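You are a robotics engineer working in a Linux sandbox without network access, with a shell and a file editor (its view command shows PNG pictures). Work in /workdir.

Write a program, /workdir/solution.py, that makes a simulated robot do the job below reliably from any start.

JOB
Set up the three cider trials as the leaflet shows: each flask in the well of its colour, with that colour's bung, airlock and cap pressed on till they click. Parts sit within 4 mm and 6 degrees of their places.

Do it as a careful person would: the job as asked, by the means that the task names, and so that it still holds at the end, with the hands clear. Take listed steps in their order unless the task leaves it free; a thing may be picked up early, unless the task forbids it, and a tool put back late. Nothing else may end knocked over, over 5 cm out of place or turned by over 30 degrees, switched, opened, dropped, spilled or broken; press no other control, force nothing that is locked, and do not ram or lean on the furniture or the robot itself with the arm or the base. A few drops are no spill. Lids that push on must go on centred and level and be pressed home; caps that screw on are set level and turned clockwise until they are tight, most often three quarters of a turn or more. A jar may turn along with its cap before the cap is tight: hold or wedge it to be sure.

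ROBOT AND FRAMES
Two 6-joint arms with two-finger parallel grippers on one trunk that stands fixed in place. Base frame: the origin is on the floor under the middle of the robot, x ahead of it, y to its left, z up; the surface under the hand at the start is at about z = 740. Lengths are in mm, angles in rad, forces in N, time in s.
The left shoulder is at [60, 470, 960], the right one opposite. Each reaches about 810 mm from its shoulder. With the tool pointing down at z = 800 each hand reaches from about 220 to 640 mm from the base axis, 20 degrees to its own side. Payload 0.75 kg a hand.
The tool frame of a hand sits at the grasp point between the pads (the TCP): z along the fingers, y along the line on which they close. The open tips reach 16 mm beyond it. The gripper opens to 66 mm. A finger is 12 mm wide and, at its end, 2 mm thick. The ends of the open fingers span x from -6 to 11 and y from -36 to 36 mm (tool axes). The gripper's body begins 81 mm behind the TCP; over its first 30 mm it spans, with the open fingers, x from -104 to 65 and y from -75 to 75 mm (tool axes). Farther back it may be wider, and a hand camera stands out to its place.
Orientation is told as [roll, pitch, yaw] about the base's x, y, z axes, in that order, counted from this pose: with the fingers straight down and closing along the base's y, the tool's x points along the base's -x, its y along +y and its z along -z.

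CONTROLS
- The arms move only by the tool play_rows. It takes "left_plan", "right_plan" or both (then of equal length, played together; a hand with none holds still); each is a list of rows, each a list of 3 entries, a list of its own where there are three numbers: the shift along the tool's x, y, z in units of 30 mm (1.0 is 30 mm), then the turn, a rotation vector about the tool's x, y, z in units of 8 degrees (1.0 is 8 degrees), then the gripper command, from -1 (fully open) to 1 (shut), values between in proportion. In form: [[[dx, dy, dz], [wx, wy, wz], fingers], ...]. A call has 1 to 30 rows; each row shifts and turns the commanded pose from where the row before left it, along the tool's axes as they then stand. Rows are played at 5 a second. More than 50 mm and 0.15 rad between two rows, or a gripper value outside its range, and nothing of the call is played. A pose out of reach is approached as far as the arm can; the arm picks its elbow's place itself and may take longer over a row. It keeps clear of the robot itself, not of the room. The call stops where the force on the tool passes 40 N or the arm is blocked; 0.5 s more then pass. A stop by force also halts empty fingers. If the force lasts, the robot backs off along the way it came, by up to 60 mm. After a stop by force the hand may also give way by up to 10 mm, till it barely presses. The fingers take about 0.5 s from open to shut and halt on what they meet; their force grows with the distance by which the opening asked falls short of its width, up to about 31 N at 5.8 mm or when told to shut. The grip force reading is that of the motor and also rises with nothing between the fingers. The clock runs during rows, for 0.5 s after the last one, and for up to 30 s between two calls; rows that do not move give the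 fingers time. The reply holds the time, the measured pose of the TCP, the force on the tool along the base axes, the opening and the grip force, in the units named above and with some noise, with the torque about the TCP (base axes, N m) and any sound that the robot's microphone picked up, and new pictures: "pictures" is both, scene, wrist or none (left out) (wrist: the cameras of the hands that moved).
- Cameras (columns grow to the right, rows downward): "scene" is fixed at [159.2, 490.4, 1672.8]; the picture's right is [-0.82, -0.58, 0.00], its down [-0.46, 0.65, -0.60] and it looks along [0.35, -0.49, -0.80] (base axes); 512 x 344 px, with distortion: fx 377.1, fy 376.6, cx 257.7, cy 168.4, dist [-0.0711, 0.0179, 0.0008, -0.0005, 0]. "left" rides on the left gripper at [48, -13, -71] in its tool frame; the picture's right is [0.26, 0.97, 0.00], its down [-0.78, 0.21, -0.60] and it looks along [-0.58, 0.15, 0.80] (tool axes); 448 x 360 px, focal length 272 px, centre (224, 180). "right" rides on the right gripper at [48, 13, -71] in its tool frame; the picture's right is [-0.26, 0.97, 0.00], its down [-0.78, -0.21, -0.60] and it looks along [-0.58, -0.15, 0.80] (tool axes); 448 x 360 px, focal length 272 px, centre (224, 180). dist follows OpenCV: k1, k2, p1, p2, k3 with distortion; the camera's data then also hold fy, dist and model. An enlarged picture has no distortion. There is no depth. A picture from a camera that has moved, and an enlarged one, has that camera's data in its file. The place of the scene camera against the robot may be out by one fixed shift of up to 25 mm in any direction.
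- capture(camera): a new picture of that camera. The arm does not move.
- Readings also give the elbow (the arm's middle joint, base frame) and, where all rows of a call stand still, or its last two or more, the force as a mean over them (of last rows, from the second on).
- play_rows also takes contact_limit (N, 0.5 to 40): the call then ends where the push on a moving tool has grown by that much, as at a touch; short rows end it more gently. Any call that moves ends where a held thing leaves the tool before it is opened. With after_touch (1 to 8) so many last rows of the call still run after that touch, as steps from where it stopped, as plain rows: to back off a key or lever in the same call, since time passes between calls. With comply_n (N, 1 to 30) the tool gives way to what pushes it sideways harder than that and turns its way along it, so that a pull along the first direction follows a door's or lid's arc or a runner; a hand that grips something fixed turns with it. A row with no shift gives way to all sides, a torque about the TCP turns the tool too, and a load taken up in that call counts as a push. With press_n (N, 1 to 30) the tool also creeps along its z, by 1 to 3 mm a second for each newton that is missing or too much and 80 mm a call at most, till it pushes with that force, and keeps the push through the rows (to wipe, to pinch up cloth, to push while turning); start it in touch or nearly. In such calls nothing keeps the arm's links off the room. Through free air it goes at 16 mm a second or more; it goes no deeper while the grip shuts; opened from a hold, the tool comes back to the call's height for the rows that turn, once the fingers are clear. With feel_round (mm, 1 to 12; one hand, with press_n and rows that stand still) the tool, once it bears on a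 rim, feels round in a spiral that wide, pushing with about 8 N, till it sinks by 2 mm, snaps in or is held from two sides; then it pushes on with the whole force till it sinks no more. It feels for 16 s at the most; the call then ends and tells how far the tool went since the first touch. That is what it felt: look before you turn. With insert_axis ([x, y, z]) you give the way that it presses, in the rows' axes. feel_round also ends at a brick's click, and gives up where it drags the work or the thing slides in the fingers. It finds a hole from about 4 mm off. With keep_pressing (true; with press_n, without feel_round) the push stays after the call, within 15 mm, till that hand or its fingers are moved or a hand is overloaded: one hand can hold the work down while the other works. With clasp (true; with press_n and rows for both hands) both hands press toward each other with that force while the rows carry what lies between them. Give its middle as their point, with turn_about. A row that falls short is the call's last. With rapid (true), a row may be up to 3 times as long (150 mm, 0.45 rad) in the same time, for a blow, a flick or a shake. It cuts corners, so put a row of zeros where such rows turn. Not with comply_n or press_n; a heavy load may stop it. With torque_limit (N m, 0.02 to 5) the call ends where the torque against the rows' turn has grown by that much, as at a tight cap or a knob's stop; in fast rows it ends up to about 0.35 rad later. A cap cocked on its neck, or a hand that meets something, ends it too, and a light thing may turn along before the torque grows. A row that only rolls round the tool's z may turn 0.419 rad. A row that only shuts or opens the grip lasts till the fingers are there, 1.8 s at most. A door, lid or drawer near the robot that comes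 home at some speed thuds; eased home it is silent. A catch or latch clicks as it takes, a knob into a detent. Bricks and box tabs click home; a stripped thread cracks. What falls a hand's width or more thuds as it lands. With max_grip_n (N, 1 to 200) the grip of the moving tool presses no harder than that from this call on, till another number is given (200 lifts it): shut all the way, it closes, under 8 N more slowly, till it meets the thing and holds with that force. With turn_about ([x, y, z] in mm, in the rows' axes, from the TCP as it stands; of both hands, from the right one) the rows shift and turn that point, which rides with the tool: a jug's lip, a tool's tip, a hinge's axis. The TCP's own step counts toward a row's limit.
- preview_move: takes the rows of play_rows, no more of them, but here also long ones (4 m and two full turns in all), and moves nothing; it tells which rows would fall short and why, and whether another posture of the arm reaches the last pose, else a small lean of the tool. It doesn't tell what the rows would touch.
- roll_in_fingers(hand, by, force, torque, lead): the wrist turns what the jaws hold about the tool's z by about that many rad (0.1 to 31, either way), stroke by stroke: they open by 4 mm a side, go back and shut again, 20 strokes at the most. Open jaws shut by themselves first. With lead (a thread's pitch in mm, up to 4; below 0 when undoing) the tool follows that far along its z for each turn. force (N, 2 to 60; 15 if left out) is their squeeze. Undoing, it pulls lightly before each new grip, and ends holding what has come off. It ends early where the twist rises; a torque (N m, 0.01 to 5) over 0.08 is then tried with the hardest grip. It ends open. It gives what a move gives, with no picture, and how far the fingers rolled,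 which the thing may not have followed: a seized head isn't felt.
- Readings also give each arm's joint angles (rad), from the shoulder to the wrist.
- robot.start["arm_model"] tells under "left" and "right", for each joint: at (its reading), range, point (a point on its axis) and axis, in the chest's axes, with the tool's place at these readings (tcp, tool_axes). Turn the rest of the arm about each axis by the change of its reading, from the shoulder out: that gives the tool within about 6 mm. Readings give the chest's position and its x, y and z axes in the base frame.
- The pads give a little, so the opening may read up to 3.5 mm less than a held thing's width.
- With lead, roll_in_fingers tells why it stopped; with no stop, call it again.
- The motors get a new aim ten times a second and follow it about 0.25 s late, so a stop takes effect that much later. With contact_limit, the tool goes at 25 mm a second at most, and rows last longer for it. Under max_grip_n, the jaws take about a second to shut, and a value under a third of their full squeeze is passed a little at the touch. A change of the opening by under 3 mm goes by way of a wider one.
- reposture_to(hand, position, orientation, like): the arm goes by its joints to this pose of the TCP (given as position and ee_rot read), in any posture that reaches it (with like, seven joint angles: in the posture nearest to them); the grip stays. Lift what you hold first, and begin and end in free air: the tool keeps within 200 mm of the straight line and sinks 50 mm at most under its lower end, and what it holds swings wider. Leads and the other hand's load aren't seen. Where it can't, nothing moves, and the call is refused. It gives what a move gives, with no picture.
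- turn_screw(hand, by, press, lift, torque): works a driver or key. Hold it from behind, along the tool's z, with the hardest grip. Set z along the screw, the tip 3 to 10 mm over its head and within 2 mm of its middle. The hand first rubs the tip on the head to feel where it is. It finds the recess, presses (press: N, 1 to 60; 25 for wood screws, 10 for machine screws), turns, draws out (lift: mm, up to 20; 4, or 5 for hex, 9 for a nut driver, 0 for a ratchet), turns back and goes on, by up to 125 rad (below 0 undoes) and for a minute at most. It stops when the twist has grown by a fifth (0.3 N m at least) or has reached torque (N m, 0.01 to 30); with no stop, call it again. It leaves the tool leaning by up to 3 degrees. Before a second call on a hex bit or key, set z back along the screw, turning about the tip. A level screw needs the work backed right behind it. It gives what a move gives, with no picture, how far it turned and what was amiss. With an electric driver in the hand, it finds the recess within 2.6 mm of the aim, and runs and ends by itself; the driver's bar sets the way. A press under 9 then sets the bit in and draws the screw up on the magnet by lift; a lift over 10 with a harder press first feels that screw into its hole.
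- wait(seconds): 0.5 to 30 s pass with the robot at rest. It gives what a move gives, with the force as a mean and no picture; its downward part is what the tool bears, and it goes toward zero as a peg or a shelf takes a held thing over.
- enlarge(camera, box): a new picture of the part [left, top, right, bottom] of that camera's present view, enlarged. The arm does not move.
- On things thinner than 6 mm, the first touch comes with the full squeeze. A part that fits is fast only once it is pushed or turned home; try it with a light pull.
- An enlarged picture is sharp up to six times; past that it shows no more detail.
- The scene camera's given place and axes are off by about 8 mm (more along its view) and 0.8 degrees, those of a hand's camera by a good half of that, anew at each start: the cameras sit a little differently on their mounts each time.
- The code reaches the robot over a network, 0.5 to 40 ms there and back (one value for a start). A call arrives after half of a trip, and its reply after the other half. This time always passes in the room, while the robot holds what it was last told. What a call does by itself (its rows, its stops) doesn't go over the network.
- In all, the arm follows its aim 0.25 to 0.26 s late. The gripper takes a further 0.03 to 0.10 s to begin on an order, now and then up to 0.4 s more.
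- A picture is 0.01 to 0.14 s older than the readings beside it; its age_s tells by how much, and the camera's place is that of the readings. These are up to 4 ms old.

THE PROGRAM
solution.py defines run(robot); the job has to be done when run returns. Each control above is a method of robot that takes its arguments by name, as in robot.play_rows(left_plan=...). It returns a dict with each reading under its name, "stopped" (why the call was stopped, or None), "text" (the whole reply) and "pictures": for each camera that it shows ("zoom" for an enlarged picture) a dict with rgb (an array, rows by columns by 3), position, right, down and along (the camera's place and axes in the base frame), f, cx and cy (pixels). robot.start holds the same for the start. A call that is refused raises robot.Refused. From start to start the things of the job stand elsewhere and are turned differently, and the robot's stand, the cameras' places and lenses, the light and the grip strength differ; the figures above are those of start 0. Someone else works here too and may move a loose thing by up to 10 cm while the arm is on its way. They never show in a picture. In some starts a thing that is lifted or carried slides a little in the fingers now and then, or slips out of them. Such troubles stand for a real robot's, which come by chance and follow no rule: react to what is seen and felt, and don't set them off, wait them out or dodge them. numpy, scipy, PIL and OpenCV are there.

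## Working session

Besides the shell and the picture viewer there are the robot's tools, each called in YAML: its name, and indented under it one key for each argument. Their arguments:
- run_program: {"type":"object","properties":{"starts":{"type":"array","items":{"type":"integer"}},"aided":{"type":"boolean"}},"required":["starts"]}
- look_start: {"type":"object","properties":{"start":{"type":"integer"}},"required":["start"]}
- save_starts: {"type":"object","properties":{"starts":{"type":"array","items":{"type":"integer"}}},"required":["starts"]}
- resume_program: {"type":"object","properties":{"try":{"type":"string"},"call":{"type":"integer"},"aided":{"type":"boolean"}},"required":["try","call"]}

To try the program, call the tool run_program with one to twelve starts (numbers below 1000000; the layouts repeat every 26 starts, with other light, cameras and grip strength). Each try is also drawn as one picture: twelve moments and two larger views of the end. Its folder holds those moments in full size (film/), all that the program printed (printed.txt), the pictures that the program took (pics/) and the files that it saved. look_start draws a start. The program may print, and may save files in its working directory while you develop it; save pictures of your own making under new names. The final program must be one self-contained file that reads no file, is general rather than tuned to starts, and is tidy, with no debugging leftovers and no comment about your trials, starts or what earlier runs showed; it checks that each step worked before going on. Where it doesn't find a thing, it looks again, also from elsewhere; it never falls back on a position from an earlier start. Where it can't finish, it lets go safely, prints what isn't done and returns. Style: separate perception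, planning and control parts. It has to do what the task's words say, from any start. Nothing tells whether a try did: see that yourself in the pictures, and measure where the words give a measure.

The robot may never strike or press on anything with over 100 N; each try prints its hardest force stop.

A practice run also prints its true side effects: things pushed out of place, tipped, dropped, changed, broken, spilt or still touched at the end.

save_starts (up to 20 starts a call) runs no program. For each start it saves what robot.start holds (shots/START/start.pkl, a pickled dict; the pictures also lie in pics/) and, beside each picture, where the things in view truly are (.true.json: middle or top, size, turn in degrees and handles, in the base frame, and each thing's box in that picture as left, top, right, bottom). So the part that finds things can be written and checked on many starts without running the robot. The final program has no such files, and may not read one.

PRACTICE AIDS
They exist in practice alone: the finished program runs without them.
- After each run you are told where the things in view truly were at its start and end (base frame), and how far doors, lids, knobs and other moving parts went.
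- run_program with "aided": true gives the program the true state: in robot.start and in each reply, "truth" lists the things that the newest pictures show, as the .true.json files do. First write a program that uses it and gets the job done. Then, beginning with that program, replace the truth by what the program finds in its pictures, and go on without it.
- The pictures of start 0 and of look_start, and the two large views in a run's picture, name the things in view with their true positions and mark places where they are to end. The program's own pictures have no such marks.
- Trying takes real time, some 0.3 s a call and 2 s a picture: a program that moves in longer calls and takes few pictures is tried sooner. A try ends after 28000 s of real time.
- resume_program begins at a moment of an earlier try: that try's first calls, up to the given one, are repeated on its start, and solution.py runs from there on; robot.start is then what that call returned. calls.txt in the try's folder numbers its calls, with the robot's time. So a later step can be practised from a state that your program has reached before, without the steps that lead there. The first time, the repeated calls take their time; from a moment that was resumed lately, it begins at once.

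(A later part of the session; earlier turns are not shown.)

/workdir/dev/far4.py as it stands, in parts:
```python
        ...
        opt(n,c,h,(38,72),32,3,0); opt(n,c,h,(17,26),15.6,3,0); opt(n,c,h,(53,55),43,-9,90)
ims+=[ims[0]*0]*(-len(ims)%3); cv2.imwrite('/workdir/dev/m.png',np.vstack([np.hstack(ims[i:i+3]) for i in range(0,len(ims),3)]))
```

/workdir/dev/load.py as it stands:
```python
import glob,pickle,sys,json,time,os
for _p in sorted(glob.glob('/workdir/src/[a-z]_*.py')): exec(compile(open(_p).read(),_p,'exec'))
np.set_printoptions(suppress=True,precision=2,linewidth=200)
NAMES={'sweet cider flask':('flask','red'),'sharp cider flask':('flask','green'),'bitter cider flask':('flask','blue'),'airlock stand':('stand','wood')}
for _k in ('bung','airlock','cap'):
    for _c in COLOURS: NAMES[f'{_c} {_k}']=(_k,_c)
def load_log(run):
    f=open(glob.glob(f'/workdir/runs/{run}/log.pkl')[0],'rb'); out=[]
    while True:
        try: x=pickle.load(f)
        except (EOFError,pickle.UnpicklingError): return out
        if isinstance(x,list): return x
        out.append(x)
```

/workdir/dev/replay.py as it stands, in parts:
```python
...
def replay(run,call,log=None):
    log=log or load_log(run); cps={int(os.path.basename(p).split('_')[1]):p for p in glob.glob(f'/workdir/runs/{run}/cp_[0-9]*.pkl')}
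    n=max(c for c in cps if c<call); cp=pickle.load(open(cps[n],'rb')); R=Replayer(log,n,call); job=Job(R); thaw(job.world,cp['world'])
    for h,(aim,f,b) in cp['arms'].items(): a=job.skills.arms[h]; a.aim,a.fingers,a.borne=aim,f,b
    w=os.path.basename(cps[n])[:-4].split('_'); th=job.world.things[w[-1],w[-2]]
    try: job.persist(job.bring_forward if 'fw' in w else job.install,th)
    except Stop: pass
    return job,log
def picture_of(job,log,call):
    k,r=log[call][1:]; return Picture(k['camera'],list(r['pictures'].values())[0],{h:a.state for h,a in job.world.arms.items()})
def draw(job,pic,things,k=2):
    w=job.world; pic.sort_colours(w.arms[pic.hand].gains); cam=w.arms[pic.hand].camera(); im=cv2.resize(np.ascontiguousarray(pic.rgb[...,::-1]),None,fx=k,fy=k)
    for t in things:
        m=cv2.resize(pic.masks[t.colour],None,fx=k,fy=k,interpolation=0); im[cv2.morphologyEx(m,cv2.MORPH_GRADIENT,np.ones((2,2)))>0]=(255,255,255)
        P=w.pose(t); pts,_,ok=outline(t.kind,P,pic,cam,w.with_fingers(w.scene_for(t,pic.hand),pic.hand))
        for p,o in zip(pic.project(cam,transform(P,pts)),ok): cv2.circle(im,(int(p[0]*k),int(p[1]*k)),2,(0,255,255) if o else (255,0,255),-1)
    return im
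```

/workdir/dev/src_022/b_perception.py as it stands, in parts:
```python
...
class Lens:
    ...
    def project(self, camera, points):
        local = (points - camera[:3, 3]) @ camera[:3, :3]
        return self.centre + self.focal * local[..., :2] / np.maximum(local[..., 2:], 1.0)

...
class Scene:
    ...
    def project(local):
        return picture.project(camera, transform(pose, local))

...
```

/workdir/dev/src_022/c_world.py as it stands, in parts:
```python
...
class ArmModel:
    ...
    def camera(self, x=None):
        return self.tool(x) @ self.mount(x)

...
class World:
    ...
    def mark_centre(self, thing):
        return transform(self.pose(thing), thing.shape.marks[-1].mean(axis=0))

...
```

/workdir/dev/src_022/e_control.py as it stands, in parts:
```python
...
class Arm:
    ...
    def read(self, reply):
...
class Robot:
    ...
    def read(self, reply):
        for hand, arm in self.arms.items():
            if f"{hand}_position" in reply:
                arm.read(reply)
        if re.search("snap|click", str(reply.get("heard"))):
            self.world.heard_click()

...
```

```bash
cd /workdir; sed -n 291,570p src/d_planning.py
```

```text
            self.add(anchor + random.normal(0, spread, (20, 6)))
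        return self.search()


class Planner:
    """Decides, from the world model alone, how things are taken, where they go and how to look."""

    DETOUR_COST, DEAD_END = 3.0, 10.0

    def __init__(self, world):
        self.world = world

    def room(self, without=(), arm=None):
        """The furniture, the things that no hand holds, and an arm if one is named."""
        solids = ROBOT_BODY + self.world.furniture() + (self.world.arm_solids(arm) if arm else [])
        for thing in self.world.known():
            if thing not in without and (thing.place not in HANDS or thing.place == arm):
                solids += self.world.solids_of(thing)
        for flask in (self.world.things["flask", colour] for colour in COLOURS):
            if not flask.place and flask.last_seen is not None:
                solids.append(STRAY_FLASK.at(make_pose(flask.last_seen)))
        return Room(solids)

    def later_room(self, thing):
        """The room as it may be when the thing's turn has come, with the stacks built that high."""
        solids = ROBOT_BODY + self.world.furniture()
        for neighbour in self.world.known("stand", *STACK):
            if neighbour is not thing:
                level = STACK.index(neighbour.kind) if neighbour.kind in STACK else np.inf
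                if level <= STACK.index(thing.kind):
                    solids += self.world.solids_of(neighbour, self.world.seat(neighbour))
                if level >= STACK.index(thing.kind) and neighbour.place == "table":
                    solids += self.world.solids_of(neighbour)
        return Room(solids)

    # ---- taking things to their places

    def site_of(self, thing, room, **options):
        return Site(self.world, thing.kind, self.world.pose(thing), room, **options)

    def seat_site(self, thing, room):
        return Site(self.world, thing.kind, self.world.seat(thing), room, pressing=True)

    def direct_transfer(self, thing, room):
        """The best way straight to the seat, and whether it is so good that none by the table can be better."""
        seat = self.seat_site(thing, room)
        direct, ideal = best_transfer(self.site_of(thing, room), seat), best_transfer(seat)
        return direct, not ideal or bool(direct) and direct.cost < ideal.cost + self.DETOUR_COST

    def pick_up(self, thing):
        """The easiest way to take a thing, whatever the grip; or None."""
        room = self.room(without=[thing])
        plain = best_transfer(self.site_of(thing, room, grips=[
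            grip for grip in GRIPS[thing.kind] if thing.kind not in LYING_KINDS or abs(grip.pose[2, 2]) < 0.7]))
        if plain and plain.cost < 1.5:
            return plain
        site = self.site_of(thing, room, grips=makeshift_grips(thing.kind), least_clearance=-7.0, floor=0.0)
        return best_transfer(site, limit=plain.cost if plain else np.inf) or plain

    def next_transfer(self, thing):
        """The thing's way to its seat, or the first part of a better one by a spot on the table."""
        direct, good = self.direct_transfer(thing, self.room(without=[thing]))
        if good:
            return direct
        first = self.pick_up(thing)
        if first and direct:
            limit = direct.cost - first.cost - 2
            return first if self.best_spot(thing, first.take.hand, first.take.grip, limit) else direct
        return first

    def next_to_move(self, parts):
        """The easiest to take of those parts that would be awkward later, and of those that crowd them."""
        parts = [part for part in parts if part.place == "table" and self.world.things["well", part.colour].place]

        @functools.cache
        def cost(part):
            transfer = self.pick_up(part)
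            return transfer.cost if transfer else np.inf

        awkward = [part for part in parts if not self.direct_transfer(part, self.later_room(part))[1]]
        cramped = [transform(self.world.pose(part), part.shape.skin) for part in awkward if cost(part) > 3]
        crowding = [part for part in parts if any(Room(self.world.solids_of(part)).gap(skin) < 25 for skin in cramped)]
        return min(awkward + crowding, key=cost, default=None)

    def free_spots(self, thing, room):
        """Resting poses on the table in front of the rack and beside it, and how crowded each one is."""
        middle = self.world.pose(self.world.things["well", thing.colour])[:3, 3]
        azimuths = np.arange(0, 2 * np.pi, 30 * DEG) if thing.kind in LYING_KINDS else [0.0]
        step = 50 if thing.kind in LYING_KINDS else 30
        for x, y in itertools.product(np.arange(270, middle[0] + 100, step), np.arange(-480, 481, step)):
            for azimuth in azimuths:
                pose = resting_pose(thing.kind, (x, y), azimuth)
                gap = room.gap(transform(pose, thing.shape.skin))
                if gap > 14:
                    yield pose, max(45 - gap, 0) / 20

    def best_spot(self, thing, hand, grip, limit=np.inf):
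        """The stance in which to leave a thing on the table for the best way on to its seat; or None."""
        now, later = self.room(without=[thing]), self.later_room(thing)
        seat, options, best = self.seat_site(thing, later), [], None
        for pose, crowding in self.free_spots(thing, Room(now.solids + later.solids)):
            spot = Site(self.world, thing.kind, pose, now, [grip], spins=range(0, 360, 10), floor=-5.0)
            if np.isfinite(spot.bounds(hand)[0]):
                again = Site(self.world, thing.kind, pose, later, spins=[-90] if is_lying(pose) else range(0, 360, 15))
                onward = min(transfer_bounds(again, seat)[0][0], self.DEAD_END)
                options.append((crowding + spot.bounds(hand)[0] + onward, crowding, spot, again))
        for bound, crowding, spot, again in sorted(options, key=lambda option: option[0])[:80]:
            if bound < limit - (0.3 if best else 0) and (stance := spot.stance(hand, 0)):
                onward = best_transfer(again, seat, limit=self.DEAD_END)
                cost = crowding + stance.cost + (onward.cost if onward else self.DEAD_END)
                if cost < limit:
                    best, limit = stance, cost
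        return best

    def put_away(self, thing):
        """The best stance in which to leave a held thing on the table, as it lies in the fingers; or None."""
        width = self.world.arms[thing.place].state.opening + 2
        grip = Grip(inverse(self.world.local_pose(thing)), (width, width), min(width + 2 * FINGER_GAP, FULL_OPENING))
        return self.best_spot(thing, thing.place, grip)

    # ---- paths

    def drawn_in(self, flask):
        """Where a hand must first slide a flask that stands too far out for the shoulder to lift it; or None."""
        arm, room = self.world.arms[flask.place], self.room()
        tool, skin = shifted(arm.tool(), 3 * UP), self.world.carried_skin(flask.place)
        inward = azimuth_of(arm.kinematics.shoulder - tool[:3, 3])
        for length, turn in itertools.product(range(0, 161, 10), np.array([0, 25, -25, 50, -50]) * DEG):
            way = shifted(tool, np.outer(np.linspace(0.3, 1, 4) * length, turn_z(inward + turn)[:, 0]))
            if arm.kinematics.gravity(arm.kinematics.solve(way[-1]), flask.shape.mass)[1] < MOST_TORQUE - 0.1:
                if length == 0 or all(room.gap(transform(pose, skin)) > 5 for pose in way):
                    return way[-1] if length else None
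        return None

    def route(self, hand, goal):
        """The legs of a free path to the goal, or None."""
        return Roadmap(self.world, hand, self.room(arm=other(hand)), goal).path()

    def parking(self, hand):
        tool = make_pose([330, 500 * SIDE[hand], 1060], leaning(0, 0))
        return self.world.arms[hand].kinematics.solve(tool)

    def is_clear(self, hand):
        arm = self.world.arms[hand]
        q = arm.kinematics.solve(arm.tool())
        return self.room().clearance(arm.kinematics, q, arm.state.opening, self.world.carried_skin(hand)) > 16

    def in_the_way(self, hand, q, other_arm=None):
        """Whether the other arm is close to this posture of the hand."""
        other_arm = other_arm or Room(self.world.arm_solids(other(hand)))
        elbow, wrist, _, tool = self.world.arms[hand].kinematics.links(q)
        return min(other_arm.gap(transform(tool, OPEN_HAND_SKIN)),
                   other_arm.gap(np.linspace(elbow, wrist, 8), 100) - FOREARM_RADIUS) < 50

    # ---- looking

    def views_of(self, hand, centre, distance):
        """Poses of the tool with the centre in the camera's view, and the lines of sight."""
        azimuth, tilt, flip, aim, length = (values.ravel() for values in np.meshgrid(
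            np.arange(0, 360, 15) * DEG, np.arange(-30, 61, 15) * DEG, (0, np.pi),
            np.array([18, 33, 46]) * DEG, distance * np.array([0.85, 1, 1.3, 1.7, 2.2])))
        axes = turn_z(azimuth) @ turn_y(-tilt) @ FINGERS_DOWN @ turn_z(flip)
        eye = self.world.arms[hand].mount()[:3, 3]
        local = np.column_stack([-np.sin(aim), np.full(len(aim), -eye[1] / 110), np.cos(aim)])
        sight_lines = np.einsum("nij,nj->ni", axes, local) * length[:, None]
        tools = make_pose(centre - sight_lines - axes @ eye, axes)
        reached = np.isfinite(self.world.arms[hand].posture(tools)[:, 0])
        return tools[reached], sight_lines[reached]

    def rough_shares(self, thing, scene, eyes):
        """About how much of a thing the scene lets one see from each eye."""
        marks = np.vstack(thing.shape.marks)
        probes = transform(self.world.pose(thing), marks[np.linspace(0, len(marks) - 1, 9).astype(int)])
        return 1 - np.mean([np.any([solid.hides(probe, eyes, 0) for solid in scene.solids], axis=0)
                            for probe in probes], axis=0)

    def path_to_view(self, hand, things, near=None, across=None, elevations=(15, 75), distance=150):
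        """A path to a posture from which the hand's camera sees the things, or None: close to the posture
        near, from about the given distance, and if it can, square to the level direction across."""
        world, arm = self.world, self.world.arms[hand]
        centre = np.mean([world.mark_centre(thing) for thing in things], axis=0)
        tools, sight_lines = self.views_of(hand, centre, distance)
        postures, lengths = arm.posture(tools), np.linalg.norm(sight_lines, axis=1)
        elevation = np.arcsin(-sight_lines[:, 2] / lengths) / DEG
        cost = 0.3 * np.abs(postures - (arm.state.q if near is None else near)) @ [2, 2, 2, 1, 1, 0.7]
        cost += 0.3 * arm.kinematics.strain(postures, False) + 0.7 * lengths / distance
        cost += np.maximum(elevations[0] - elevation, elevation - elevations[1]).clip(0) / 8
        if across is not None:
            cost += 5 * (sight_lines @ across / lengths) ** 2

        def with_shares(cost, shares):
            return cost + 5 * np.sum(np.maximum(0.9 - np.array(shares), 0), axis=0)

        scenes = [world.scene_for(thing, hand) for thing in things]
        hopes = with_shares(cost, [self.rough_shares(*pair, centre - sight_lines) for pair in zip(things, scenes)])
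        room, other_arm = self.room(), Room(world.arm_solids(other(hand)))
        free = (i for i in np.argsort(hopes) if not self.in_the_way(hand, postures[i], other_arm)
                and room.clearance(arm.kinematics, postures[i], arm.state.opening) > 18)
        views = []
        for i in itertools.islice(free, 120):
            shares = [world.share_in_sight(thing, hand, tools[i], scene=scene) for thing, scene in zip(things, scenes)]
            if min(shares) > 0.35:
                views.append((with_shares(cost[i], shares), i))
            if len(views) > 20:
                break
        paths = (self.route(hand, postures[i]) for _, i in sorted(views)[:8])
        return next(filter(None, paths), None)

    def window(self, hand, points):
        """The part of the camera's view to enlarge for these points, or None if that gains little."""
        arm = self.world.arms[hand]
        pixels = arm.lens.project(arm.camera(), points).clip(0, arm.lens.size)
        half = max((np.ptp(pixels, axis=0) / arm.lens.size).max(), 1 / 6) * arm.lens.size / 2
        if half[0] > 0.35 * arm.lens.size[0]:
            return None
        middle = ((pixels.min(axis=0) + pixels.max(axis=0)) / 2).clip(half, arm.lens.size - half)
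        return [int(round(value)) for value in (*(middle - half), *(middle + half))]


class Search:
    """Chooses views of the table by the chance that they show the things that are missing."""

    CELLS = box(np.arange(215, 800, 25), np.arange(-675, 676, 25), (TABLE + 20,))

    def __init__(self, planner, things):
        self.planner, self.world = planner, planner.world
        self.chances = {}
        for thing in things:
            chance = np.ones(len(self.CELLS))
            if thing.base is not None:
                chance += 100 * np.exp(-0.5 * (np.linalg.norm(self.CELLS - thing.last_seen, axis=1) / 90) ** 2)
            self.chances[thing] = np.outer((0, 1) if thing.kind == "flask" else (1, 0.2), chance / chance.sum())
        self.views = []
        for hand, arm in self.world.arms.items():
            for x, y, z, turn, tilt in itertools.product(
                    range(240, 561, 80), range(-20, 621, 80), (1000, 1060), (-50, -25, 0, 25, 50), (-15, 5, 25)):
                position = np.array([x, y * SIDE[hand], z])
                azimuth = azimuth_of(position - arm.kinematics.shoulder) + turn * DEG
                tool = make_pose(position, leaning(azimuth, tilt * DEG))
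                q = arm.posture(tool)
                if arm.kinematics.strain(q, False) < 1.2:
                    self.views.append((hand, q, self.quality(hand, tool, [])))

    def quality(self, hand, tool, solids):
        """How well each cell is seen from above, as small parts need, and from the side, as flasks do."""
        arm = self.world.arms[hand]
        camera = tool @ arm.mount()
        eye = camera[:3, 3]
        seen = arm.lens.contains(arm.lens.project(camera, self.CELLS), 25)
        for solid in finger_solids(tool, FULL_OPENING) + solids:
            seen[seen] = ~solid.hides(eye, self.CELLS[seen], 4)
        distance = np.linalg.norm(self.CELLS - eye, axis=1)
        steepness = (eye[2] - self.CELLS[:, 2]) / distance
        return seen * np.array([np.clip((620 - distance) / 200, 0, 1) * (steepness > 0.55),
                                np.clip((800 - distance) / 250, 0, 1) * np.clip((0.82 - steepness) / 0.1, 0, 1)])

    def next_view(self, hands):
        """The hand and the posture that promise most, or None when little is left to see."""
        chance = sum(chance for thing, chance in self.chances.items() if not thing.place)
        count = sum(not thing.place for thing in self.chances)

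        def promise(hand, q, quality):
            return (chance * quality).sum() / count / (1 + 0.12 * np.abs(q - self.world.arms[hand].state.q).sum())

        room, options = self.planner.room(), []
        for hand, q, _ in sorted((view for view in self.views if view[0] in hands), key=lambda v: -promise(*v))[:40]:
            kinematics = self.world.arms[hand].kinematics
            if room.clearance(kinematics, q, FULL_OPENING) > 25:
                options.append((hand, q, self.quality(hand, kinematics.forward(q), room.solids[len(ROBOT_BODY):])))
        best = max(options, key=lambda option: promise(*option), default=None)
        if best is None or promise(*best) < 0.004:
            return None
        self.views = [view for view in self.views if view[1] is not best[1]]
        for chance in self.chances.values():
            chance *= 1 - 0.75 * best[2]
        return best[:2]
```

```bash
cd /workdir; cat dev/rec.py; cat dev/full.py; cat dev/replay.py; cat /tmp/t.py; cat dev/ed.py
```

```text
import pickle, time
np.set_printoptions(suppress=True,precision=2,linewidth=200)
class Recorder:
    def __init__(s,robot):
        s._r=robot; s.start=robot.start; s.Refused=robot.Refused; s.log=[]; s.truth={}; s.f=open('log.pkl','wb'); s.add('start',{},robot.start); s.log[0]=('start',{},robot.start)
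    def add(s,name,k,r):
        for t in r.get('truth') or []: s.truth[t['name']]=t
        pickle.dump((name,k,r),s.f); s.f.flush(); s.log.append((name,None,None)); s.last=r if 'left_position' in r else s.last
    def __getattr__(s,name):
        def f(**k):
            r=getattr(s._r,name)(**k); s.add(name,k,r); return r
        return f
    def save(s): s.f.close()
NAMES={'sweet cider flask':('flask','red'),'sharp cider flask':('flask','green'),'bitter cider flask':('flask','blue'),'airlock stand':('stand','wood')}
for _k in ('bung','airlock','cap'):
    for _c in COLOURS: NAMES[f'{_c} {_k}']=(_k,_c)
def note(*a):
    print(*a,file=open('notes.txt','a'))
def errors(world,truth):
    out=[]
    for n,t in truth.items():
        if n not in NAMES: continue
        th=world.things[NAMES[n]]
        if not th.place: out.append(f'{th}:MISSING'); continue
        P=world.pose(th); c=transform(P,UP*th.shape.height/2); e=c-t['centre']; s=f'{th.colour[0]}{th.kind[0]}:{norm(e):.0f}'
        if th.kind=='airlock' and t['tilt']>45: s+=f'@{(azimuth_of(P[:3,2])/DEG-t["yaw"]+180)%180-90:.0f}'
        out.append(s)
    return ' '.join(out)
def freeze(o):
    "plain-data snapshot of a world"
    w=o
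    return dict(x=w.estimate.x.copy(),cov=w.estimate.cov.copy(),leaflet=None if w.leaflet is None else w.leaflet.corners,
        things={k:{a:b for a,b in vars(t).items()} for k,t in w.things.items()},
        arms={h:dict(gains=a.gains,state=dict(vars(a.state))) for h,a in w.arms.items()})
def thaw(w,d):
    w.estimate.x,w.estimate.cov=d['x'].copy(),d['cov'].copy(); w.leaflet=None if d['leaflet'] is None else Solid(d['leaflet'])
    for k,t in d['things'].items(): vars(w.things[k]).update(t)
    for h,a in d['arms'].items(): w.arms[h].gains=a['gains']; w.arms[h].state=ArmState(**a['state'])
    return w
def rel_err(world,truth,thing):
    "estimated and true offset of a thing's middle from its support's"
    def name(t): return next((n for n,k in NAMES.items() if k==(t.kind,t.colour)),None)
    def mid(t): return transform(world.pose(t),UP*t.shape.height/2)
    s=world.support(thing); t=truth.get(name(thing)); u=truth.get(name(s))
    out=f'{thing}: est-true {mid(thing)-t["centre"]} tilt est {angle_between(world.pose(thing)[:3,2],UP)/DEG:.1f} true {t["tilt"]} over seat {world.pose(thing)[:3,3]-world.seat(thing)[:3,3]}' if t else ''
    if t and u: out+=f' true rel {np.array(t["centre"])-u["centre"]} est rel {mid(thing)-mid(s)}'
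    return out
def checkpoint(sk,robot,name,**extra):
    pickle.dump(dict(world=freeze(sk.world),arms={h:(a.aim,a.fingers,a.borne) for h,a in sk.arms.items()},start=vars(robot).get('first') or robot.log[0][2],**extra),open(f'cp_{name}.pkl','wb'))
    note('CHECKPOINT',name,'after call',len(robot.log)-1)
def trace(cls,name,fmt):
    f=getattr(cls,name)
    def g(s,*a,**k):
        r=f(s,*a,**k); note(f'[{len(REC.log)-1}]',fmt(s,r,*a,**k)); return r
    setattr(cls,name,g)
def off(s,goal):
    T=s.model.tool(); return f'{T[:3,3]-goal[:3,3]} {rotation_vector(T@inverse(goal))/DEG}'
def F(s): return np.array(REC.last[s.hand+'_force'])
trace(Arm,'slide',lambda s,r,goal,push=None:f'slide {s.hand} off {off(s,goal)} F {F(s)} push {push}')
trace(Arm,'travel',lambda s,r,ps,**k:f'travel {s.hand} n={len(ps)} to {s.model.tool()[:3,3].round()} z {s.model.tool()[:3,2]} off {off(s,s.kinematics.forward(ps[-1][-1]))}')
trace(Arm,'set_opening',lambda s,r,o,**k:f'open {s.hand} {o:.0f} -> {s.opening}')
trace(Arm,'relax',lambda s,r:f'relax {s.hand} F {F(s)}')
_settle,_follow=Arm.settle,Arm.follow
def _n(s,goal,point,tol):
    def f(s,*a):
        _follow(s,*a); note(f'[{len(REC.log)-1}] settle {s.hand} miss {transform(s.model.tool(),point)-transform(goal,point)} F {F(s)} bend {s.q[2]-s.kinematics.crank:.2f}')
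    Arm.follow=f
    try: _settle(s,goal,point,tol)
    finally: Arm.follow=_follow
Arm.settle=_n
trace(Skills,'look_closely',lambda s,r,h,ts,**k:f'close {h} '+' | '.join(f'{t}={v}' for t,v in r.items())+'  '+(rel_err(s.world,REC.truth,ts[0]) if ts[0].place and ts[0].kind in STACK and s.world.support(ts[0]).place else ''))
trace(Skills,'look_around',lambda s,r,h:f'around {h} '+' '.join(f'{t.colour[0]}{t.kind[0]}{"+" if v else "-"}' for t,v in r.items() if v is not None))
def resume(robot,path):
    cp=pickle.load(open(path,'rb'))
    now=robot.start; robot.first=cp['start']; robot.start=cp['start']
    sk=Skills(robot); thaw(sk.world,cp['world'])
    for h,(lag,f,*b) in cp['arms'].items(): sk.arms[h].aim,sk.arms[h].fingers,sk.arms[h].borne=lag,f,(b or [0.0])[0]
    robot.start=now; sk.robot.read(now)
    return sk,cp
def said(r):
    "the reply's text without the routine readings"
    return ' / '.join(l for l in r['text'].split('\n') if not any(l.startswith(p) for p in ('left_','right_','chest','clock')))[:400]
import traceback
def wrap(cls,name,before=None,after=None):
    f=getattr(cls,name)
    def g(s,*a,**k):
        if before: before(s,*a,**k)
        try: r=f(s,*a,**k)
        except Setback as e:
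            if not getattr(e,'noted',0): note(f'[{len(REC.log)-1}] SETBACK in {name}:',e); e.noted=1; STAT.append(f'{len(REC.log)-1}:{e}')
            raise
        if after: after(s,r,*a,**k)
        return r
    setattr(cls,name,g)
STAT=[]
def _inst(s,t):
    note(f'=== install {t} t={time.time()-T0:.0f}s'); checkpoint(s.skills,REC,f'{len(REC.log)-1}_{t.colour}_{t.kind}')
wrap(Job,'install',_inst); wrap(Job,'bring_forward',lambda s,t:(note(f'=== forward {t} t={time.time()-T0:.0f}s'),checkpoint(s.skills,REC,f'{len(REC.log)-1}_fw_{t.colour}_{t.kind}'))); wrap(Skills,'set_down',lambda s,t,st:(note(f'set_down {t} at {st.pose[:3,3].round()}'),STAT.append(f'relay {t.colour[0]}{t.kind[0]}')))
wrap(Skills,'survey',None,lambda s,r:(note('survey',sum(n in('capture','enlarge') for n,_,_ in REC.log),f'{time.time()-T0:.0f}s',errors(s.world,REC.truth),s.world.leaflet is not None),checkpoint(s,REC,'survey')))
wrap(Skills,'take',lambda s,t,st:note(f'take {t} {st.hand} cost {st.cost:.2f} widths {np.array(st.grip.widths)} sq {st.grip.square} q {st.q} open {st.opening:.0f} at {st.pose[:3,3].round()} z {st.tool[:3,2]}'))
wrap(Skills,'put_home',lambda s,t,st:note(f'put_home {t} cost {st.cost:.2f} open {st.opening:.0f} z {st.tool[:3,2]}'))
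wrap(Skills,'press',None,lambda s,r,t:(note(f'press {t} {r} {s.world.off_seat(t)}'),r or STAT.append(f'{len(REC.log)-1}:noclick {t}')))
trace(Robot,'call',lambda s,r,c,**k:'') if 0 else None
_call=Robot.call
def _c(s,c,**k):
    r=_call(s,c,**k)
    if r.get('heard') or r.get('stopped'): note(f'[{len(REC.log)-1}] heard {r.get("heard")} stopped {r.get("stopped")}')
    return r
Robot.call=_c
_run=run
def run(robot):
    global REC,T0
    REC=robot=Recorder(robot); T0=time.time()
    try: _run(robot)
    except Exception: note(traceback.format_exc()); STAT.append('CRASH')
    finally:
        print(f'{time.time()-T0:.0f}s',len(robot.log),'calls;',' | '.join(x[:48] for x in STAT)[:900])
        note(f'END {time.time()-T0:.0f}s cpu {time.process_time():.0f}s',len(robot.log),'calls;',' | '.join(STAT)); robot.save()
# replay(run, call): the Job as it stood right before that call, by re-running that run's code on the logged replies
import glob,pickle,sys,os,re as _re
_src=os.environ.get('SRC','src')
for _p in sorted(glob.glob(f'/workdir/{_src}/[a-z]_*.py')): exec(compile(open(_p).read(),_p,'exec'))
exec(open('/workdir/dev/load.py').read().split('\n',2)[2])
exec('def thaw'+open('/workdir/dev/rec.py').read().split('def thaw')[1].split('def rel_err')[0])
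class Stop(BaseException): pass
class Replayer:
    class Refused(Exception): pass
    def __init__(s,log,i,end): s.log,s.i,s.end,s.start=log,i,end,log[0][2]
    def __getattr__(s,name):
        def f(**k):
            if s.i+1>=s.end: raise Stop
            s.i+=1; assert s.log[s.i][0]==name,(s.i,name,s.log[s.i][0]); return s.log[s.i][2]
        return f
def truth_at(log,n):
    t={}
    for _,_,r in log[:n+1]:
        for x in r.get('truth') or []: t[x['name']]=x
    return t
def replay(run,call,log=None):
    log=log or load_log(run); cps={int(os.path.basename(p).split('_')[1]):p for p in glob.glob(f'/workdir/runs/{run}/cp_[0-9]*.pkl')}
    n=max(c for c in cps if c<call); cp=pickle.load(open(cps[n],'rb')); R=Replayer(log,n,call); job=Job(R); thaw(job.world,cp['world'])
    for h,(aim,f,b) in cp['arms'].items(): a=job.skills.arms[h]; a.aim,a.fingers,a.borne=aim,f,b
    w=os.path.basename(cps[n])[:-4].split('_'); th=job.world.things[w[-1],w[-2]]
    try: job.persist(job.bring_forward if 'fw' in w else job.install,th)
    except Stop: pass
    return job,log
def picture_of(job,log,call):
    k,r=log[call][1:]; return Picture(k['camera'],list(r['pictures'].values())[0],{h:a.state for h,a in job.world.arms.items()})
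def draw(job,pic,things,k=2):
    w=job.world; pic.sort_colours(w.arms[pic.hand].gains); cam=w.arms[pic.hand].camera(); im=cv2.resize(np.ascontiguousarray(pic.rgb[...,::-1]),None,fx=k,fy=k)
    for t in things:
        m=cv2.resize(pic.masks[t.colour],None,fx=k,fy=k,interpolation=0); im[cv2.morphologyEx(m,cv2.MORPH_GRADIENT,np.ones((2,2)))>0]=(255,255,255)
        P=w.pose(t); pts,_,ok=outline(t.kind,P,pic,cam,w.with_fingers(w.scene_for(t,pic.hand),pic.hand))
        for p,o in zip(pic.project(cam,transform(P,pts)),ok): cv2.circle(im,(int(p[0]*k),int(p[1]*k)),2,(0,255,255) if o else (255,0,255),-1)
    return im
import time; t0=time.time()
exec(open('/workdir/dev/sim1.py').read().split("if __name__")[0])
from collections import Counter
for n in sorted(CACHE):
    R=F(); job=Job(R); w=job.world; setup(w,CACHE[n]); pl=job.planner
    for th in w.known(*PARTS):
        t0=time.time(); tr=pl.pick_up(th)
        if not tr or tr.cost>2.5:
            s=tr and tr.take
            print(n,th,f'{time.time()-t0:.1f}s',s and (s.hand,round(s.cost,1),np.array(s.grip.widths),round(s.opening),round(s.grip.cost,1),'clear',round(pl.room(without=[th]).clearance(w.arms[s.hand].kinematics,s.q,s.opening),1),s.q))
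class Ed:
    def __init__(s,n): import glob; s.p=glob.glob(f'/workdir/src/{n}_*.py')[0] if len(n)==1 else n; s.s=open(s.p).read()
    def __enter__(s): return s
    def __exit__(s,t,*a):
        if t is None: open(s.p,'w').write(s.s)
    def rep(s,old,new):
        assert s.s.count(old)==1,(s.s.count(old),old); s.s=s.s.replace(old,new)
    def all(s,old,new):
        assert old in s.s,old; s.s=s.s.replace(old,new)
    def between(s,a,b,new):
        i=s.s.index(a); j=s.s.index(b,i) if b else len(s.s); s.s=s.s[:i]+new+s.s[j:]
```

```bash
cd /workdir; grep -n SETBACK runs/022_start6/notes.txt runs/022_start10/notes.txt; OMP_NUM_THREADS=1 python /tmp/t.py; cat dev/sim1.py; ls shots | head -50
```

```text
runs/022_start6/notes.txt:275:[258] SETBACK in put_home: the left hand does not get where it is sent
runs/022_start6/notes.txt:485:[451] SETBACK in put_home: the green cap slipped out of the fingers
runs/022_start6/notes.txt:497:[460] SETBACK in take: the green cap is not where it was
runs/022_start6/notes.txt:506:[466] SETBACK in take: the green cap is not where it was
runs/022_start6/notes.txt:515:[472] SETBACK in take: the green cap is not where it was
runs/022_start6/notes.txt:524:[478] SETBACK in take: the green cap is not where it was
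runs/022_start6/notes.txt:533:[484] SETBACK in take: the green cap is not where it was
runs/022_start6/notes.txt:542:[490] SETBACK in take: the green cap is not where it was
runs/022_start10/notes.txt:183:[173] SETBACK in put_home: the right hand does not get where it is sent
runs/022_start10/notes.txt:474:[433] SETBACK in put_home: the right hand cannot reach that far
runs/022_start10/notes.txt:571:[519] SETBACK in take: the blue cap is not where it was
runs/022_start10/notes.txt:582:[528] SETBACK in take: the blue cap is not where it was
runs/022_start10/notes.txt:593:[537] SETBACK in take: the blue cap is not where it was
runs/022_start10/notes.txt:604:[546] SETBACK in take: the blue cap is not where it was
runs/022_start10/notes.txt:615:[555] SETBACK in take: the blue cap is not where it was
runs/022_start10/notes.txt:626:[564] SETBACK in take: the blue cap is not where it was
runs/022_start10/notes.txt:637:[573] SETBACK in take: the blue cap is not where it was
0 red airlock 4.3s ('right', np.float64(10.1), array([32.  , 42.99]), 66, np.float64(3.8), 'clear', np.float64(-3.6), array([0.63, 1.18, 0.76, 0.24, 0.44, 0.01]))
9 red airlock 8.0s ('right', np.float64(6.7), array([15.6, 18.1]), 38, np.float64(1.7), 'clear', np.float64(-1.2), array([ 0.67,  1.19,  0.72,  0.52,  0.63, -0.13]))
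9 blue airlock 1.0s ('left', np.float64(11.2), array([15.6, 18.7]), 31, np.float64(1.9), 'clear', np.float64(-5.1), array([-0.6 ,  1.2 ,  0.73, -0.26,  0.49,  1.88]))
9 blue cap 3.2s ('left', np.float64(5.6), array([39.  , 39.61]), 52, np.float64(0.7), 'clear', np.float64(-1.8), array([-0.67,  1.16,  0.65,  0.01,  1.06,  2.6 ]))
12 green airlock 9.4s ('left', np.float64(7.2), array([32.  , 34.28]), 46, np.float64(1.1), 'clear', np.float64(-3.2), array([-0.56,  1.17,  0.78, -0.69,  0.65,  0.93]))
12 red airlock 0.6s ('left', np.float64(3.0), array([15.6, 15.6]), 28, np.float64(1.0), 'clear', np.float64(9.7), array([-0.33,  1.18,  0.75, -0.1 ,  0.48, -1.42]))
16 red airlock 0.6s ('left', np.float64(7.4), array([15.6, 15.6]), 28, np.float64(1.0), 'clear', np.float64(-0.9), array([-0.47,  1.2 ,  0.78, -0.41,  0.35,  1.92]))
20 red airlock 4.8s ('left', np.float64(4.2), array([32.  , 33.09]), 45, np.float64(0.7), 'clear', np.float64(0.1), array([-0.57,  1.18,  0.72, -0.09,  0.54,  0.39]))
# offline planner test: a perfect robot, the world set from the truth, no pictures
exec(open('/workdir/dev/load.py').read())
import traceback
st=load_log('007_start0')[0][2] if not os.path.exists('/workdir/dev/st0.pkl') else pickle.load(open('/workdir/dev/st0.pkl','rb')); pickle.dump(st,open('/workdir/dev/st0.pkl','wb'))
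CACHE=pickle.load(open('/workdir/dev/layouts.pkl','rb'))
class F:
    Refused=ValueError
    def __init__(s): s.start=st; s.k={h:Kinematics(st['arm_model'][h],np.array(st['chest position'])) for h in HANDS}; s.T={h:read_pose(st,h) for h in HANDS}; s.n=0; s.calls=0; s.op={h:66 for h in HANDS}
    def play_rows(s,**k):
        r=dict(stopped=None,text=''); s.calls+=1
        for h in HANDS:
            for d,w,g in k.get(h+'_plan',[]): s.T[h]=s.T[h]@make_pose(np.array(d)*30,rotation(np.array(w)*8*DEG)); s.n+=1; s.op[h]=max((1-g)*33,s.width)
            r[h+'_position']=s.T[h][:3,3]; r[h+'_ee_rot']=Rotation.from_matrix(s.T[h][:3,:3]@FINGERS_DOWN).as_euler('xyz'); q=np.zeros(7); q[Kinematics.JOINTS]=s.k[h].solve(s.T[h])*s.k[h].signs
            r[h+'_joint angles']=q; r[h+'_opening']=s.op[h]; r[h+'_force']=[0,0,0]
            held=s.world.held_by(h)
            if held and held.kind!='flask' and norm(s.world.off_seat(held))<2: r['heard']='snap'
        return r
Arm.OWN_SAG=Arm.LOAD_SAG=Arm.FRICTION_PER_TORQUE=np.zeros(6); Arm.FRICTION=np.zeros(6)+1e-6; Arm.WHOLE_STEPS=box(range(-5,6),range(-5,6),range(-6,7))
Skills.look_closely=lambda s,h,ts,**k:dict.fromkeys(ts,True); Skills.look_around=lambda s,h:dict.fromkeys(s.world.things.values(),True); Skills.make_sure_of=lambda *a:None
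OUT=[]
def tr(cls,name,f):
    g=getattr(cls,name)
    def h(s,*a,**k):
        f(s,*a,**k)
        try: return g(s,*a,**k)
        except Setback as e:
            if not getattr(e,'n',0): OUT.append(f'!{e}'); e.n=1
            raise
    setattr(cls,name,h)
def _take(s,t,stn): R.width=stn.grip.widths[0]; OUT.append(f'{t.colour[0]}{t.kind[0]}{stn.hand[0].upper()}{stn.cost:.1f}'+('' if stn.grip.square else f'[w{R.width:.0f}]'))
tr(Skills,'take',_take); tr(Skills,'set_down',lambda s,t,x:OUT.append(f'>T{x.cost:.1f}')); tr(Skills,'put_home',lambda s,t,x:OUT.append(f'>{x.cost:.1f}')); tr(Job,'install',lambda *a:0); tr(Job,'bring_forward',lambda *a:0)
_ptv=Planner.path_to_view
def ptv(s,h,ts,*a,**k):
    r=_ptv(s,h,ts,*a,**k)
    if r is None: OUT.append('(noview%d)'%len(ts))
    return r
Planner.path_to_view=ptv
_di=Planner.drawn_in
def di(s,f):
    r=_di(s,f)
    if r is not None: OUT.append('(drag)')
    return r
Planner.drawn_in=di
def setup(world,L):
    for k,(P) in L['things'].items():
        t=world.things[k]; t.place='stack' if k[0]=='well' else 'table'; t.base=P; t.trust=3; world.estimate.fade(t.numbers,0,[1,1,.4,.004,.004])
    world.leaflet=Solid(L['leaflet'])
if __name__=='__main__':
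  for n in map(int,sys.argv[1:]):
    R=F(); R.width=0; job=Job(R); R.world=job.world; setup(job.world,CACHE[n]); OUT.clear(); t0=time.time()
    def sv(s=job.skills):
        for h in HANDS: s.park(h)
    job.skills.survey=sv
    try: job.do(); job.finish()
    except Exception: traceback.print_exc()
    print(n,f'{time.time()-t0:.0f}s',R.calls,R.n,' '.join(OUT).replace(' >','>')[:700],flush=True)
0
1
10
11
12
13
14
15
16
17
18
19
2
20
21
22
23
24
25
3
4
5
6
7
8
9
```

```bash
cd /workdir; cat > /tmp/g.py <<'E'
import os; os.environ['SRC']='dev/src_022'
exec(open('/workdir/dev/replay.py').read())
ims=[]
for run,call,th in (('022_start6',460,('cap','green')),('022_start10',519,('cap','blue'))):
    job,log=replay(run,call); w=job.world; t=w.things[th]; pic=picture_of(job,log,call)
    im=draw(job,pic,[t]); raw=cv2.resize(np.ascontiguousarray(pic.rgb[...,::-1]),None,fx=2,fy=2)
    c=(pic.project(w.arms[pic.hand].camera(),w.mark_centre(t))*2).astype(int)
    sl=np.s_[max(c[1]-130,0):max(c[1]-130,0)+260,max(c[0]-130,0):max(c[0]-130,0)+260]
    smooth=cv2.GaussianBlur((pic.rgb*(w.arms[pic.hand].gains/np.float32(255))).astype(np.float32),(0,0),0.6); h,s,v=cv2.split(cv2.cvtColor(smooth,cv2.COLOR_RGB2HSV))
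    sat=cv2.cvtColor(cv2.resize((s*510).clip(0,255).astype(np.uint8),None,fx=2,fy=2),cv2.COLOR_GRAY2BGR)
    lab=cv2.cvtColor(cv2.resize(pic.labels[t.colour]*255,None,fx=2,fy=2),cv2.COLOR_GRAY2BGR)
    ims.append(np.hstack([raw[sl],im[sl],sat[sl],lab[sl]]))
    cc=c//2; print(h[cc[1]-40:cc[1]+40:6,cc[0]].round(), s[cc[1]-40:cc[1]+40:6,cc[0]].round(2), v[cc[1]-40:cc[1]+40:6,cc[0]].round(2),sep='\n')
cv2.imwrite('/workdir/dev/m.png',np.vstack(ims))
E
python /tmp/g.py
```

```text
[125. 126. 124. 123. 121. 121. 123. 122. 122. 121. 124. 123. 124. 132.]
[0.41 0.39 0.36 0.33 0.23 0.25 0.25 0.23 0.22 0.21 0.2  0.19 0.2  0.18]
[0.23 0.27 0.29 0.3  0.39 0.39 0.4  0.41 0.43 0.44 0.45 0.46 0.47 0.5 ]
[221. 221. 220. 221. 221. 222. 222. 222. 227. 227. 225. 225. 235.  36.]
[0.55 0.56 0.6  0.66 0.54 0.52 0.53 0.38 0.31 0.33 0.34 0.34 0.06 0.06]
[0.51 0.52 0.52 0.38 0.54 0.6  0.57 0.71 0.69 0.69 0.71 0.74 0.61 0.57]
```

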